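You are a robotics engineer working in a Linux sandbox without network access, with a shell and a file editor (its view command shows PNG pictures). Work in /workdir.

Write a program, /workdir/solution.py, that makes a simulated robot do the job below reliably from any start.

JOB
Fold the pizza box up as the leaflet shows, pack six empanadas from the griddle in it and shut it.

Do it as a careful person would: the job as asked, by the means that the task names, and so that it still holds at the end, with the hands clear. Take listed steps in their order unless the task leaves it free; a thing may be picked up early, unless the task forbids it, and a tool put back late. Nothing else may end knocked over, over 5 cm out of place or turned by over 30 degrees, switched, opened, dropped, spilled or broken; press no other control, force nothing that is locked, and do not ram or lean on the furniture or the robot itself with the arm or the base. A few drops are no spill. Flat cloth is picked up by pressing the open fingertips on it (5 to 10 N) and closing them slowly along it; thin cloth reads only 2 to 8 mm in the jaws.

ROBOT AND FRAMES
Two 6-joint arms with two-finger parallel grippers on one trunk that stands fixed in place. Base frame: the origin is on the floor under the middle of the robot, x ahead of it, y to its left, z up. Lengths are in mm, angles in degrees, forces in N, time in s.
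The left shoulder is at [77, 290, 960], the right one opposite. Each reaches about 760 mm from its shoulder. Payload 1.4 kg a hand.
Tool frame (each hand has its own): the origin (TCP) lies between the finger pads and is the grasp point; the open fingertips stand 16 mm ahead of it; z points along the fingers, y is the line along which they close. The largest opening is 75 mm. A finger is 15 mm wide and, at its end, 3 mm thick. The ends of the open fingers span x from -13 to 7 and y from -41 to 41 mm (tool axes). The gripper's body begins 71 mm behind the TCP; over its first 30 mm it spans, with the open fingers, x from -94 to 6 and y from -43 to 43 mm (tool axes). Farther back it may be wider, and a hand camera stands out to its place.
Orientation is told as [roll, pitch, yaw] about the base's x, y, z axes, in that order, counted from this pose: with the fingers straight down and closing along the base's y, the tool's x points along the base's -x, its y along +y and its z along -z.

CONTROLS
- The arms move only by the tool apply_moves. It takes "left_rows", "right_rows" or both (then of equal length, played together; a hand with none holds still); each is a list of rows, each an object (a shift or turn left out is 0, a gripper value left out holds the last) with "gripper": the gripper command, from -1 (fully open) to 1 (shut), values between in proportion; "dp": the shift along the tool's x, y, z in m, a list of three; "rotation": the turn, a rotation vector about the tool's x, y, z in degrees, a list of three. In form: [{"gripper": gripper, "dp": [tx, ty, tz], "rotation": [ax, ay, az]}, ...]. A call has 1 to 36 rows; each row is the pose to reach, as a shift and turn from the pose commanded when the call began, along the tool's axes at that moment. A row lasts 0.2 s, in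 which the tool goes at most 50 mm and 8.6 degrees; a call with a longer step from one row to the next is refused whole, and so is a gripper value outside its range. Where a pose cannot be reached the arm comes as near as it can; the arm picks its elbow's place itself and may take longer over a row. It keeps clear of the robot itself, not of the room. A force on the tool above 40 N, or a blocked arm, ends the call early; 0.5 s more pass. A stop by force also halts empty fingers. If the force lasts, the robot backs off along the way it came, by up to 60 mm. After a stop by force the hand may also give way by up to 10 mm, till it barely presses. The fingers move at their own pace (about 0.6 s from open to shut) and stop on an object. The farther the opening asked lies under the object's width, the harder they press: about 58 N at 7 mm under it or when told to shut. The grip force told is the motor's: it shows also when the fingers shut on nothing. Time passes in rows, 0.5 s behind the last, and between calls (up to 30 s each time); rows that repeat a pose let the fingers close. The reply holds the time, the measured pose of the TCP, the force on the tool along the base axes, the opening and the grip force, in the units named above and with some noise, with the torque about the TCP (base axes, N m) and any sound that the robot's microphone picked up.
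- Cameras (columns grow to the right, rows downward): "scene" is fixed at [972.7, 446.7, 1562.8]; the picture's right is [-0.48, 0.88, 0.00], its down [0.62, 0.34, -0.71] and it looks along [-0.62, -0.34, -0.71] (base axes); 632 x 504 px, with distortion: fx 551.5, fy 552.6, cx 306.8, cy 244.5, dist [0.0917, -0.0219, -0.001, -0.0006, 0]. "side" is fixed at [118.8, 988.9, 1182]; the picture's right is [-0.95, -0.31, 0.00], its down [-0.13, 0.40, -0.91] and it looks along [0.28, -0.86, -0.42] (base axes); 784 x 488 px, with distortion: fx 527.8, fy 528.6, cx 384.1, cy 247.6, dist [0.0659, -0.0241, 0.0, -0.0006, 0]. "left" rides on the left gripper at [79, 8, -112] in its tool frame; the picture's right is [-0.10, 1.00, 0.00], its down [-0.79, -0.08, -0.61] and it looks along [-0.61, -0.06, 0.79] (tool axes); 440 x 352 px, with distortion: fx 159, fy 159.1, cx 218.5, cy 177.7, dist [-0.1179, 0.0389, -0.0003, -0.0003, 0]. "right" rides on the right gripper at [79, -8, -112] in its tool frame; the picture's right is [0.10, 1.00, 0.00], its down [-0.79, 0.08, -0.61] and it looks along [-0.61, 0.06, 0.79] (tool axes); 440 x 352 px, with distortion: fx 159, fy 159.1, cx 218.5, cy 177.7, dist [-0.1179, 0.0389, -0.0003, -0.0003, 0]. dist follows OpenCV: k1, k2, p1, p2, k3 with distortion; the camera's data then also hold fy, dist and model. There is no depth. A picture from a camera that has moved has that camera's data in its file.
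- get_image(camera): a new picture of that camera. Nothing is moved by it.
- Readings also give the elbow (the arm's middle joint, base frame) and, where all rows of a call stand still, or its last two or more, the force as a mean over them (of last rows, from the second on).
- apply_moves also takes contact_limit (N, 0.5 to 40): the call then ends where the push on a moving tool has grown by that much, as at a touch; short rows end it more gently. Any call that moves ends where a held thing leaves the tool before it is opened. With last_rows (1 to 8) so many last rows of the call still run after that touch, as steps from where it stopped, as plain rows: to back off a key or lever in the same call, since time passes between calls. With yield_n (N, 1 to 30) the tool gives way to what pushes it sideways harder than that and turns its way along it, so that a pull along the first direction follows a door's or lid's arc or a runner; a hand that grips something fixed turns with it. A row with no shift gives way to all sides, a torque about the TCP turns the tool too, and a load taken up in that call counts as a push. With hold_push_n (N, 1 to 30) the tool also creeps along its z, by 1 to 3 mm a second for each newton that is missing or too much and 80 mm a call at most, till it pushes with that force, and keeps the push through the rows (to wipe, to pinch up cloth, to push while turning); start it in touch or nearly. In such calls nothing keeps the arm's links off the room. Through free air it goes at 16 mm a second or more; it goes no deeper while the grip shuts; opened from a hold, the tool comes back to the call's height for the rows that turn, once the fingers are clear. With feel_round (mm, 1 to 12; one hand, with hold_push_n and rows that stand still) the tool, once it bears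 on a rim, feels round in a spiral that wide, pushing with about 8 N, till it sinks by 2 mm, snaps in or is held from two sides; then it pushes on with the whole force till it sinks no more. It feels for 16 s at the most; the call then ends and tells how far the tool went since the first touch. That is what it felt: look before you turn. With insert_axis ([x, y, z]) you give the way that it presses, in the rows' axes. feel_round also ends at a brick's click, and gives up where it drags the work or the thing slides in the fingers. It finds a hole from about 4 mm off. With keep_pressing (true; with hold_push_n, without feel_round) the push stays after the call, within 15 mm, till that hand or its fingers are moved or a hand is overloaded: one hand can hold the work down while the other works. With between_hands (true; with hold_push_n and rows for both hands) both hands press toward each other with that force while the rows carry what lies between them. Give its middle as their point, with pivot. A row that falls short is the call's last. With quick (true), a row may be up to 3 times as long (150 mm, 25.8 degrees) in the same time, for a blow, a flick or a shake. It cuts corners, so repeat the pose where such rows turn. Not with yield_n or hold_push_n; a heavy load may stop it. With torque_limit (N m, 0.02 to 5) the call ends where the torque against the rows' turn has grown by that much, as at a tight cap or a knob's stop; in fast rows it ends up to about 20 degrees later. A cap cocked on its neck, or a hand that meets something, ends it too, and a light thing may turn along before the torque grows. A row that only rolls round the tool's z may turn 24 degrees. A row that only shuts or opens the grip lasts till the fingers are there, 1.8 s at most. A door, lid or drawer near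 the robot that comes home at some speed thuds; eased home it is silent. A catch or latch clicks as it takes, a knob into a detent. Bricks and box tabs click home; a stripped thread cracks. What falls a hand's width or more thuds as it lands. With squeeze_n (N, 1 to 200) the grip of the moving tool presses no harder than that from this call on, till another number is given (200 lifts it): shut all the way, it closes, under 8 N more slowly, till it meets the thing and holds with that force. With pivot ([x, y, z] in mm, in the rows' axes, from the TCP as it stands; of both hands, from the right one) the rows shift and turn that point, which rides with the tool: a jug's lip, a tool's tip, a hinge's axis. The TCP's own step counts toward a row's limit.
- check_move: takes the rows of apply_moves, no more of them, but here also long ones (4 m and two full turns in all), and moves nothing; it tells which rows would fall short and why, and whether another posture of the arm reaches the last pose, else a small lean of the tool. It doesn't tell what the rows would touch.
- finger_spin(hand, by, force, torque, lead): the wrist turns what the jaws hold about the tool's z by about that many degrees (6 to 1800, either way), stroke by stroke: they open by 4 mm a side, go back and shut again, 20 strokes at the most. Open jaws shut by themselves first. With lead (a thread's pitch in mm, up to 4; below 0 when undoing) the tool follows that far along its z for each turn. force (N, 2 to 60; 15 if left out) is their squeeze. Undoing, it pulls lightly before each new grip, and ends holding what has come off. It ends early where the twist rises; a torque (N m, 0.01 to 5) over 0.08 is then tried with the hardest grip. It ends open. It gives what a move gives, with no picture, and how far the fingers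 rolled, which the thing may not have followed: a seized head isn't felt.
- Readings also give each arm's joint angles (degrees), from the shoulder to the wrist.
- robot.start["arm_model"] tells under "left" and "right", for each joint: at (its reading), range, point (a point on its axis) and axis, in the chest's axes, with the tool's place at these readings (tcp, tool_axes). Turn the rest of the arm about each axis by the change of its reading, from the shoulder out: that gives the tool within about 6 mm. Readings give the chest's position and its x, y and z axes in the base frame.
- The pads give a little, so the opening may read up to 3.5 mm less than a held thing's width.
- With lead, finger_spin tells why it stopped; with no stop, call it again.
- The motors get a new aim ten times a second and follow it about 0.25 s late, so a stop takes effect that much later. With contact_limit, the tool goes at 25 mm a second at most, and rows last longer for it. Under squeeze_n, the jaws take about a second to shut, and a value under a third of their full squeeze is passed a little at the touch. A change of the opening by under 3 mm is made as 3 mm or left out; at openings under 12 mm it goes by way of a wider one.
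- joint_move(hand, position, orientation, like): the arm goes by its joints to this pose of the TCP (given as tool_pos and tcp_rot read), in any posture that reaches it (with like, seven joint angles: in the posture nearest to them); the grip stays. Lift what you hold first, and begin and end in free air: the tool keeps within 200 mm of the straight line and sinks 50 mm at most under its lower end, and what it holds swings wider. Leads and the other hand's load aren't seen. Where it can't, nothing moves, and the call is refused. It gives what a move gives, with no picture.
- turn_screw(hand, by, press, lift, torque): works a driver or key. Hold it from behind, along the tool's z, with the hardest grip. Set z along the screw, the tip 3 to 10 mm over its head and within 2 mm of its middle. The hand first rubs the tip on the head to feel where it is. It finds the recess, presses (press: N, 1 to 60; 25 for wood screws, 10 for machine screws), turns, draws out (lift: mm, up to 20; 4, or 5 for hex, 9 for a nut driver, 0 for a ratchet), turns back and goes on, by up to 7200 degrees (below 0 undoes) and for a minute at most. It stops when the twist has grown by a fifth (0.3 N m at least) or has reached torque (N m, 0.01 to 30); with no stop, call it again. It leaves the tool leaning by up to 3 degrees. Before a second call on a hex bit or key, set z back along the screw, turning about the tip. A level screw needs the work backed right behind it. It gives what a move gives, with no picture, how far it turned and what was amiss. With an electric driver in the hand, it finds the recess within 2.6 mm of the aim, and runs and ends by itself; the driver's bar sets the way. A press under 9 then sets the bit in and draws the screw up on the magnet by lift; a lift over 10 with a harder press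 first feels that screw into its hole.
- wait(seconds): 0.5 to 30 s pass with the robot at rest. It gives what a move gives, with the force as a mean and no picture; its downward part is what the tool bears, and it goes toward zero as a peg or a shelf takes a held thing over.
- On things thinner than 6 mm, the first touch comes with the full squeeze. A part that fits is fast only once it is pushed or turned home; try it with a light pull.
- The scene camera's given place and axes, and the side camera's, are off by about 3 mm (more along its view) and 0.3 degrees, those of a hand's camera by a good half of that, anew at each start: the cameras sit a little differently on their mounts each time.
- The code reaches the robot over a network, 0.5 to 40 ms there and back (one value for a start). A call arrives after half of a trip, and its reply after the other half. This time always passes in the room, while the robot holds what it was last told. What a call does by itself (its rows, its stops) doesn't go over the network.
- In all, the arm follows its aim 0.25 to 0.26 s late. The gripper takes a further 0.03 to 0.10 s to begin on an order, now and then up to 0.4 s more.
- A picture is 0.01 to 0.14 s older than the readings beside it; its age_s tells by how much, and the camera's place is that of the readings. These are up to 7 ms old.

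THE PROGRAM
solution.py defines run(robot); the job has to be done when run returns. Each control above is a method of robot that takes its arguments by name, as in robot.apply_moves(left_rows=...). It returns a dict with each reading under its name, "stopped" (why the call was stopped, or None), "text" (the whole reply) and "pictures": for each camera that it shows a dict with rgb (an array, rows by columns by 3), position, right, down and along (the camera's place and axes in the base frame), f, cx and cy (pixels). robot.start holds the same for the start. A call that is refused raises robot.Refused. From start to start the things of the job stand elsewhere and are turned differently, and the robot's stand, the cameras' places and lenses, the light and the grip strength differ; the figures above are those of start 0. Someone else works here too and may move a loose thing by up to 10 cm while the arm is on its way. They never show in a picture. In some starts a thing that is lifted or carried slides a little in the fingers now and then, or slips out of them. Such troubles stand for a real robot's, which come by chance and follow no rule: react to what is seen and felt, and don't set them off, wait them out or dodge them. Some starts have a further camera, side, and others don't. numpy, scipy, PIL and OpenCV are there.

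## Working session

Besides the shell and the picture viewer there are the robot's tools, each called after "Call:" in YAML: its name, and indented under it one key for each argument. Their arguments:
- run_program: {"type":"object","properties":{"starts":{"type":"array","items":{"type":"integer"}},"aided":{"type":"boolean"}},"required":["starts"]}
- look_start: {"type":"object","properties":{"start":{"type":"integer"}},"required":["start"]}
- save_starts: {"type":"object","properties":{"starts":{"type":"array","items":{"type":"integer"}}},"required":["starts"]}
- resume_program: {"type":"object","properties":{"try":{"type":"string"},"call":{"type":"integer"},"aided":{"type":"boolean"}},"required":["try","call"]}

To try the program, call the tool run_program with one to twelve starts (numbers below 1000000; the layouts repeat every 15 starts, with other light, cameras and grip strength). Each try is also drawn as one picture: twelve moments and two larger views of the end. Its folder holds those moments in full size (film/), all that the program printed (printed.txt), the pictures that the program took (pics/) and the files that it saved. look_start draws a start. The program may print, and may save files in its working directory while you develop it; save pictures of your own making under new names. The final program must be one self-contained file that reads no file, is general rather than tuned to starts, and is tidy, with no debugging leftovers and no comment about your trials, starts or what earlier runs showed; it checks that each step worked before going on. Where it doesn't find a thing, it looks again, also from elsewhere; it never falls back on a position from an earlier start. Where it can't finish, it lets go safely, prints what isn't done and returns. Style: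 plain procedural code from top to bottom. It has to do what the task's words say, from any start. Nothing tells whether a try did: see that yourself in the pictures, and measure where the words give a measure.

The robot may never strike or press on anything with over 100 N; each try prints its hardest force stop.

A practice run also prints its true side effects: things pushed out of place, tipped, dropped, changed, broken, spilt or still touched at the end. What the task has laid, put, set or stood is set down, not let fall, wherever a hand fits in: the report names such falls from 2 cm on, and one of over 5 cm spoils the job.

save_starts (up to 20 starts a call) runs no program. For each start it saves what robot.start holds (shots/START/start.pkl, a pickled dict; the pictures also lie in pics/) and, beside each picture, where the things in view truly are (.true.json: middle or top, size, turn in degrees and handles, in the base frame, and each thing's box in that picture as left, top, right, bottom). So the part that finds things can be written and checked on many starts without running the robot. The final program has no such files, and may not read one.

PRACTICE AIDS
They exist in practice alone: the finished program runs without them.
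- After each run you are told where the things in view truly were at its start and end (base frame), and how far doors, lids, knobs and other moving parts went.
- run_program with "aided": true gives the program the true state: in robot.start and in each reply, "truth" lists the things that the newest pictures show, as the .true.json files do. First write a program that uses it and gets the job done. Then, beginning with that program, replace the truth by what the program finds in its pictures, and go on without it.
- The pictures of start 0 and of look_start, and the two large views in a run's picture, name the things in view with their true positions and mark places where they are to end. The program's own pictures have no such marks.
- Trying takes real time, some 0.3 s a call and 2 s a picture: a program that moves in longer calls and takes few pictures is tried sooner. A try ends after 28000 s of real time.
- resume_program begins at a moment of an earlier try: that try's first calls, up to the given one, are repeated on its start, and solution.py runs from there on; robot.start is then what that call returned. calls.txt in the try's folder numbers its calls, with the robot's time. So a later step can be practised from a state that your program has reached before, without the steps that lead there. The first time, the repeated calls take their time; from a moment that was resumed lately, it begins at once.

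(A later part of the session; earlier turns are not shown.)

View /workdir/dev/out/ends137_a.png

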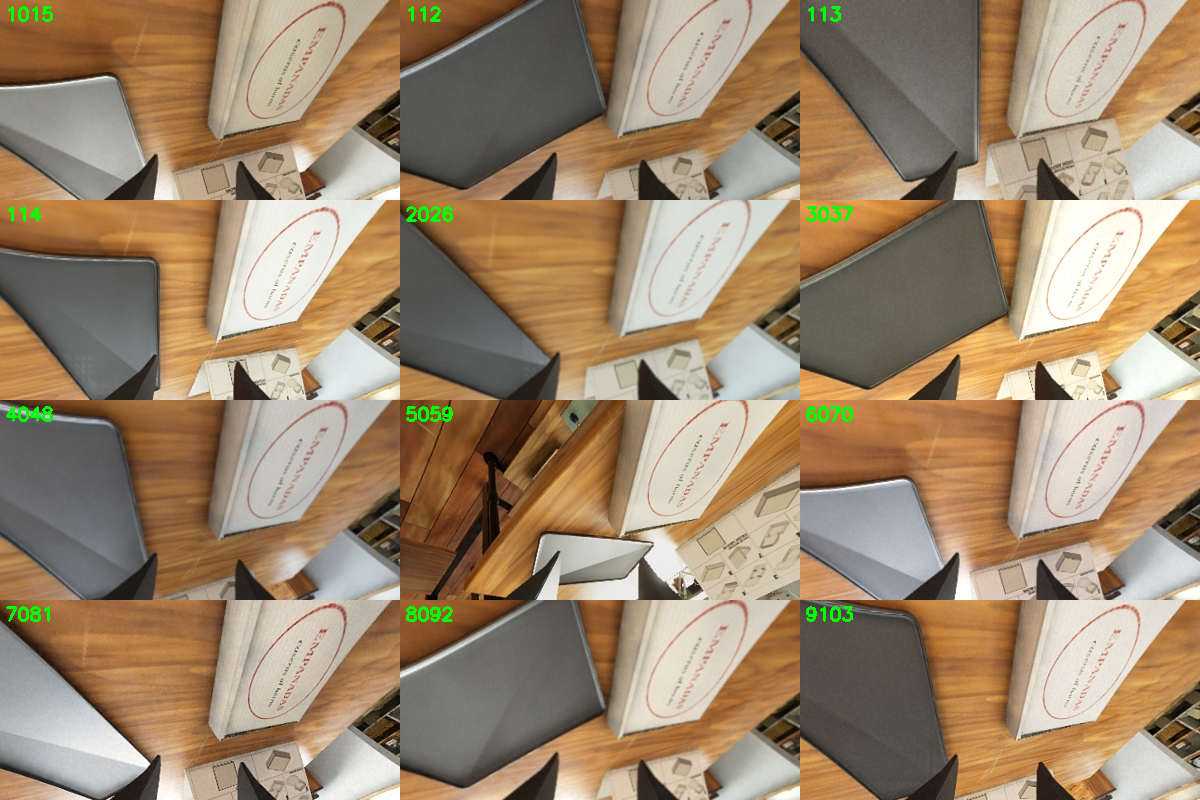

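View /workdir/dev/out/ends137_b.png

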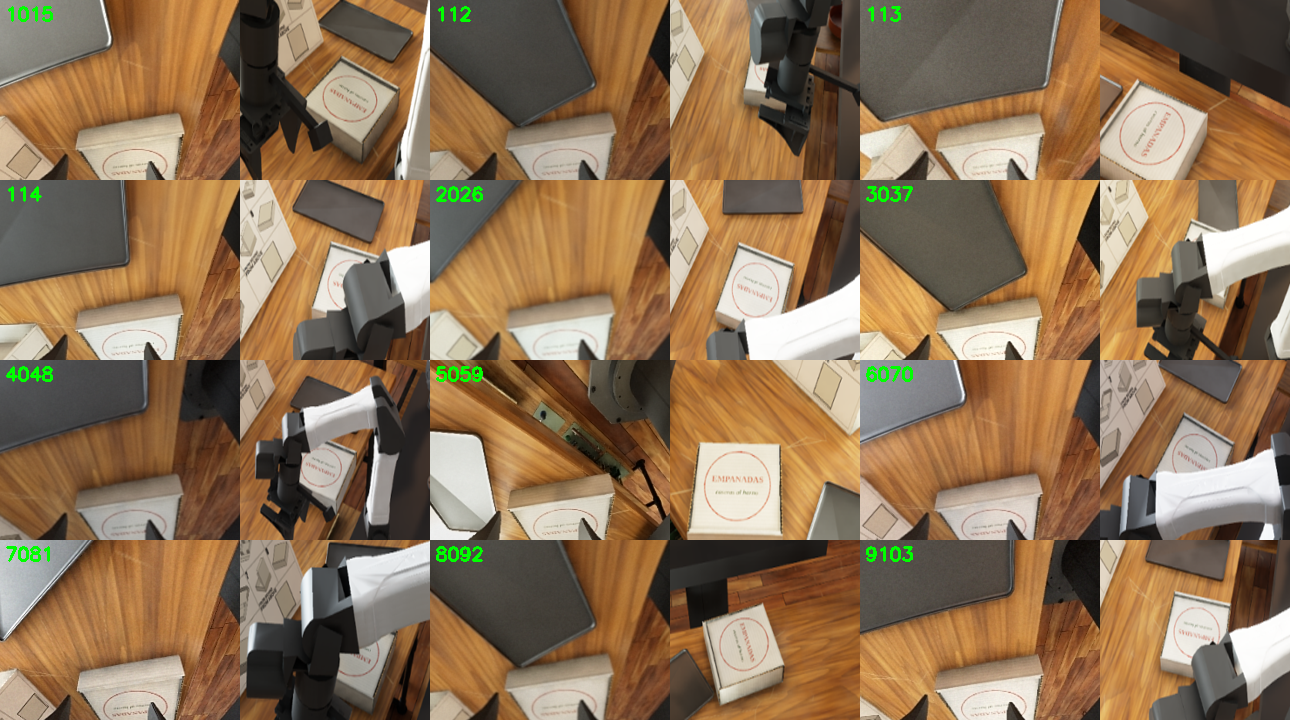

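```bash
cd /workdir && cmp solution.py dev/good_136.py && echo same && wc -l solution.py && ls -dt */ | head -20 && ls -dt tries/* runs/* 2>/dev/null | head -30
```

```text
same
1919 solution.py
runs/
dev/
__pycache__/
src/
pics/
shots/
start0/
runs/137_start1015
runs/137_start7081
runs/137_start5059
runs/137_start9103
runs/137_start4048
runs/137_start114
runs/137_start2026
runs/137_start8092
runs/137_start3037
runs/137_start113
runs/137_start6070
runs/137_start112
runs/136_start109
runs/136_start103
runs/136_start101
runs/136_start106
runs/136_start105
runs/136_start110
runs/136_start100
runs/136_start111
runs/136_start107
runs/136_start102
runs/136_start104
runs/136_start108
runs/135_start92
runs/134_start92
runs/133_start87
runs/133_start79
runs/133_start94
runs/133_start95
```

```bash
cd /workdir/runs && ls 137_start114 && echo ---- && head -5 137_start114/calls.txt && echo ---- && for d in 136_start* 137_start*; do echo "== $d: $(wc -l < $d/calls.txt) calls, $(wc -l < $d/printed.txt) printed lines"; grep -n -i -E "force|stopp|slip|slid|left the|thud|drop" $d/calls.txt | cut -c1-220 | head -5; done
```

```text
calls.txt
film
film.png
pics
printed.txt
solution.py
----
1 3.7 s apply_moves
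2 5.4 s apply_moves
3 5.4 s get_image
4 7.3 s apply_moves
5 7.3 s get_image
----
== 136_start100: 640 calls, 1 printed lines
== 136_start101: 655 calls, 1 printed lines
== 136_start102: 621 calls, 1 printed lines
== 136_start103: 660 calls, 1 printed lines
== 136_start104: 633 calls, 1 printed lines
== 136_start105: 647 calls, 1 printed lines
== 136_start106: 701 calls, 1 printed lines
== 136_start107: 647 calls, 1 printed lines
== 136_start108: 627 calls, 1 printed lines
== 136_start109: 716 calls, 1 printed lines
== 136_start110: 649 calls, 1 printed lines
== 136_start111: 652 calls, 1 printed lines
== 137_start1015: 739 calls, 1 printed lines
== 137_start112: 623 calls, 1 printed lines
== 137_start113: 622 calls, 1 printed lines
== 137_start114: 663 calls, 1 printed lines
== 137_start2026: 674 calls, 1 printed lines
== 137_start3037: 629 calls, 1 printed lines
== 137_start4048: 696 calls, 1 printed lines
== 137_start5059: 709 calls, 1 printed lines
== 137_start6070: 626 calls, 1 printed lines
== 137_start7081: 754 calls, 1 printed lines
== 137_start8092: 647 calls, 1 printed lines
== 137_start9103: 719 calls, 1 printed lines
```

```bash
cd /workdir/runs && for d in 136_start* 137_start*; do echo "== $d"; cat $d/printed.txt | cut -c1-200 | head -30; done | head -300
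```

```text
== 136_start100
The box is folded, holds six empanadas and is shut.
== 136_start101
The box is folded, holds six empanadas and is shut.
== 136_start102
The box is folded, holds six empanadas and is shut.
== 136_start103
The box is folded, holds six empanadas and is shut.
== 136_start104
The box is folded, holds six empanadas and is shut.
== 136_start105
The box is folded, holds six empanadas and is shut.
== 136_start106
The box is folded, holds six empanadas and is shut.
== 136_start107
The box is folded, holds six empanadas and is shut.
== 136_start108
The box is folded, holds six empanadas and is shut.
== 136_start109
The box is folded, holds six empanadas and is shut.
== 136_start110
The box is folded, holds six empanadas and is shut.
== 136_start111
The box is folded, holds six empanadas and is shut.
== 137_start1015
The box is folded, holds six empanadas and is shut.
== 137_start112
The box is folded, holds six empanadas and is shut.
== 137_start113
The box is folded, holds six empanadas and is shut.
== 137_start114
The box is folded, holds six empanadas and is shut.
== 137_start2026
The box is folded, holds six empanadas and is shut.
== 137_start3037
The box is folded, holds six empanadas and is shut.
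== 137_start4048
The box is folded, holds six empanadas and is shut.
== 137_start5059
The box is folded, holds six empanadas and is shut.
== 137_start6070
The box is folded, holds six empanadas and is shut.
== 137_start7081
The box is folded, holds six empanadas and is shut.
== 137_start8092
The box is folded, holds six empanadas and is shut.
== 137_start9103
The box is folded, holds six empanadas and is shut.
```

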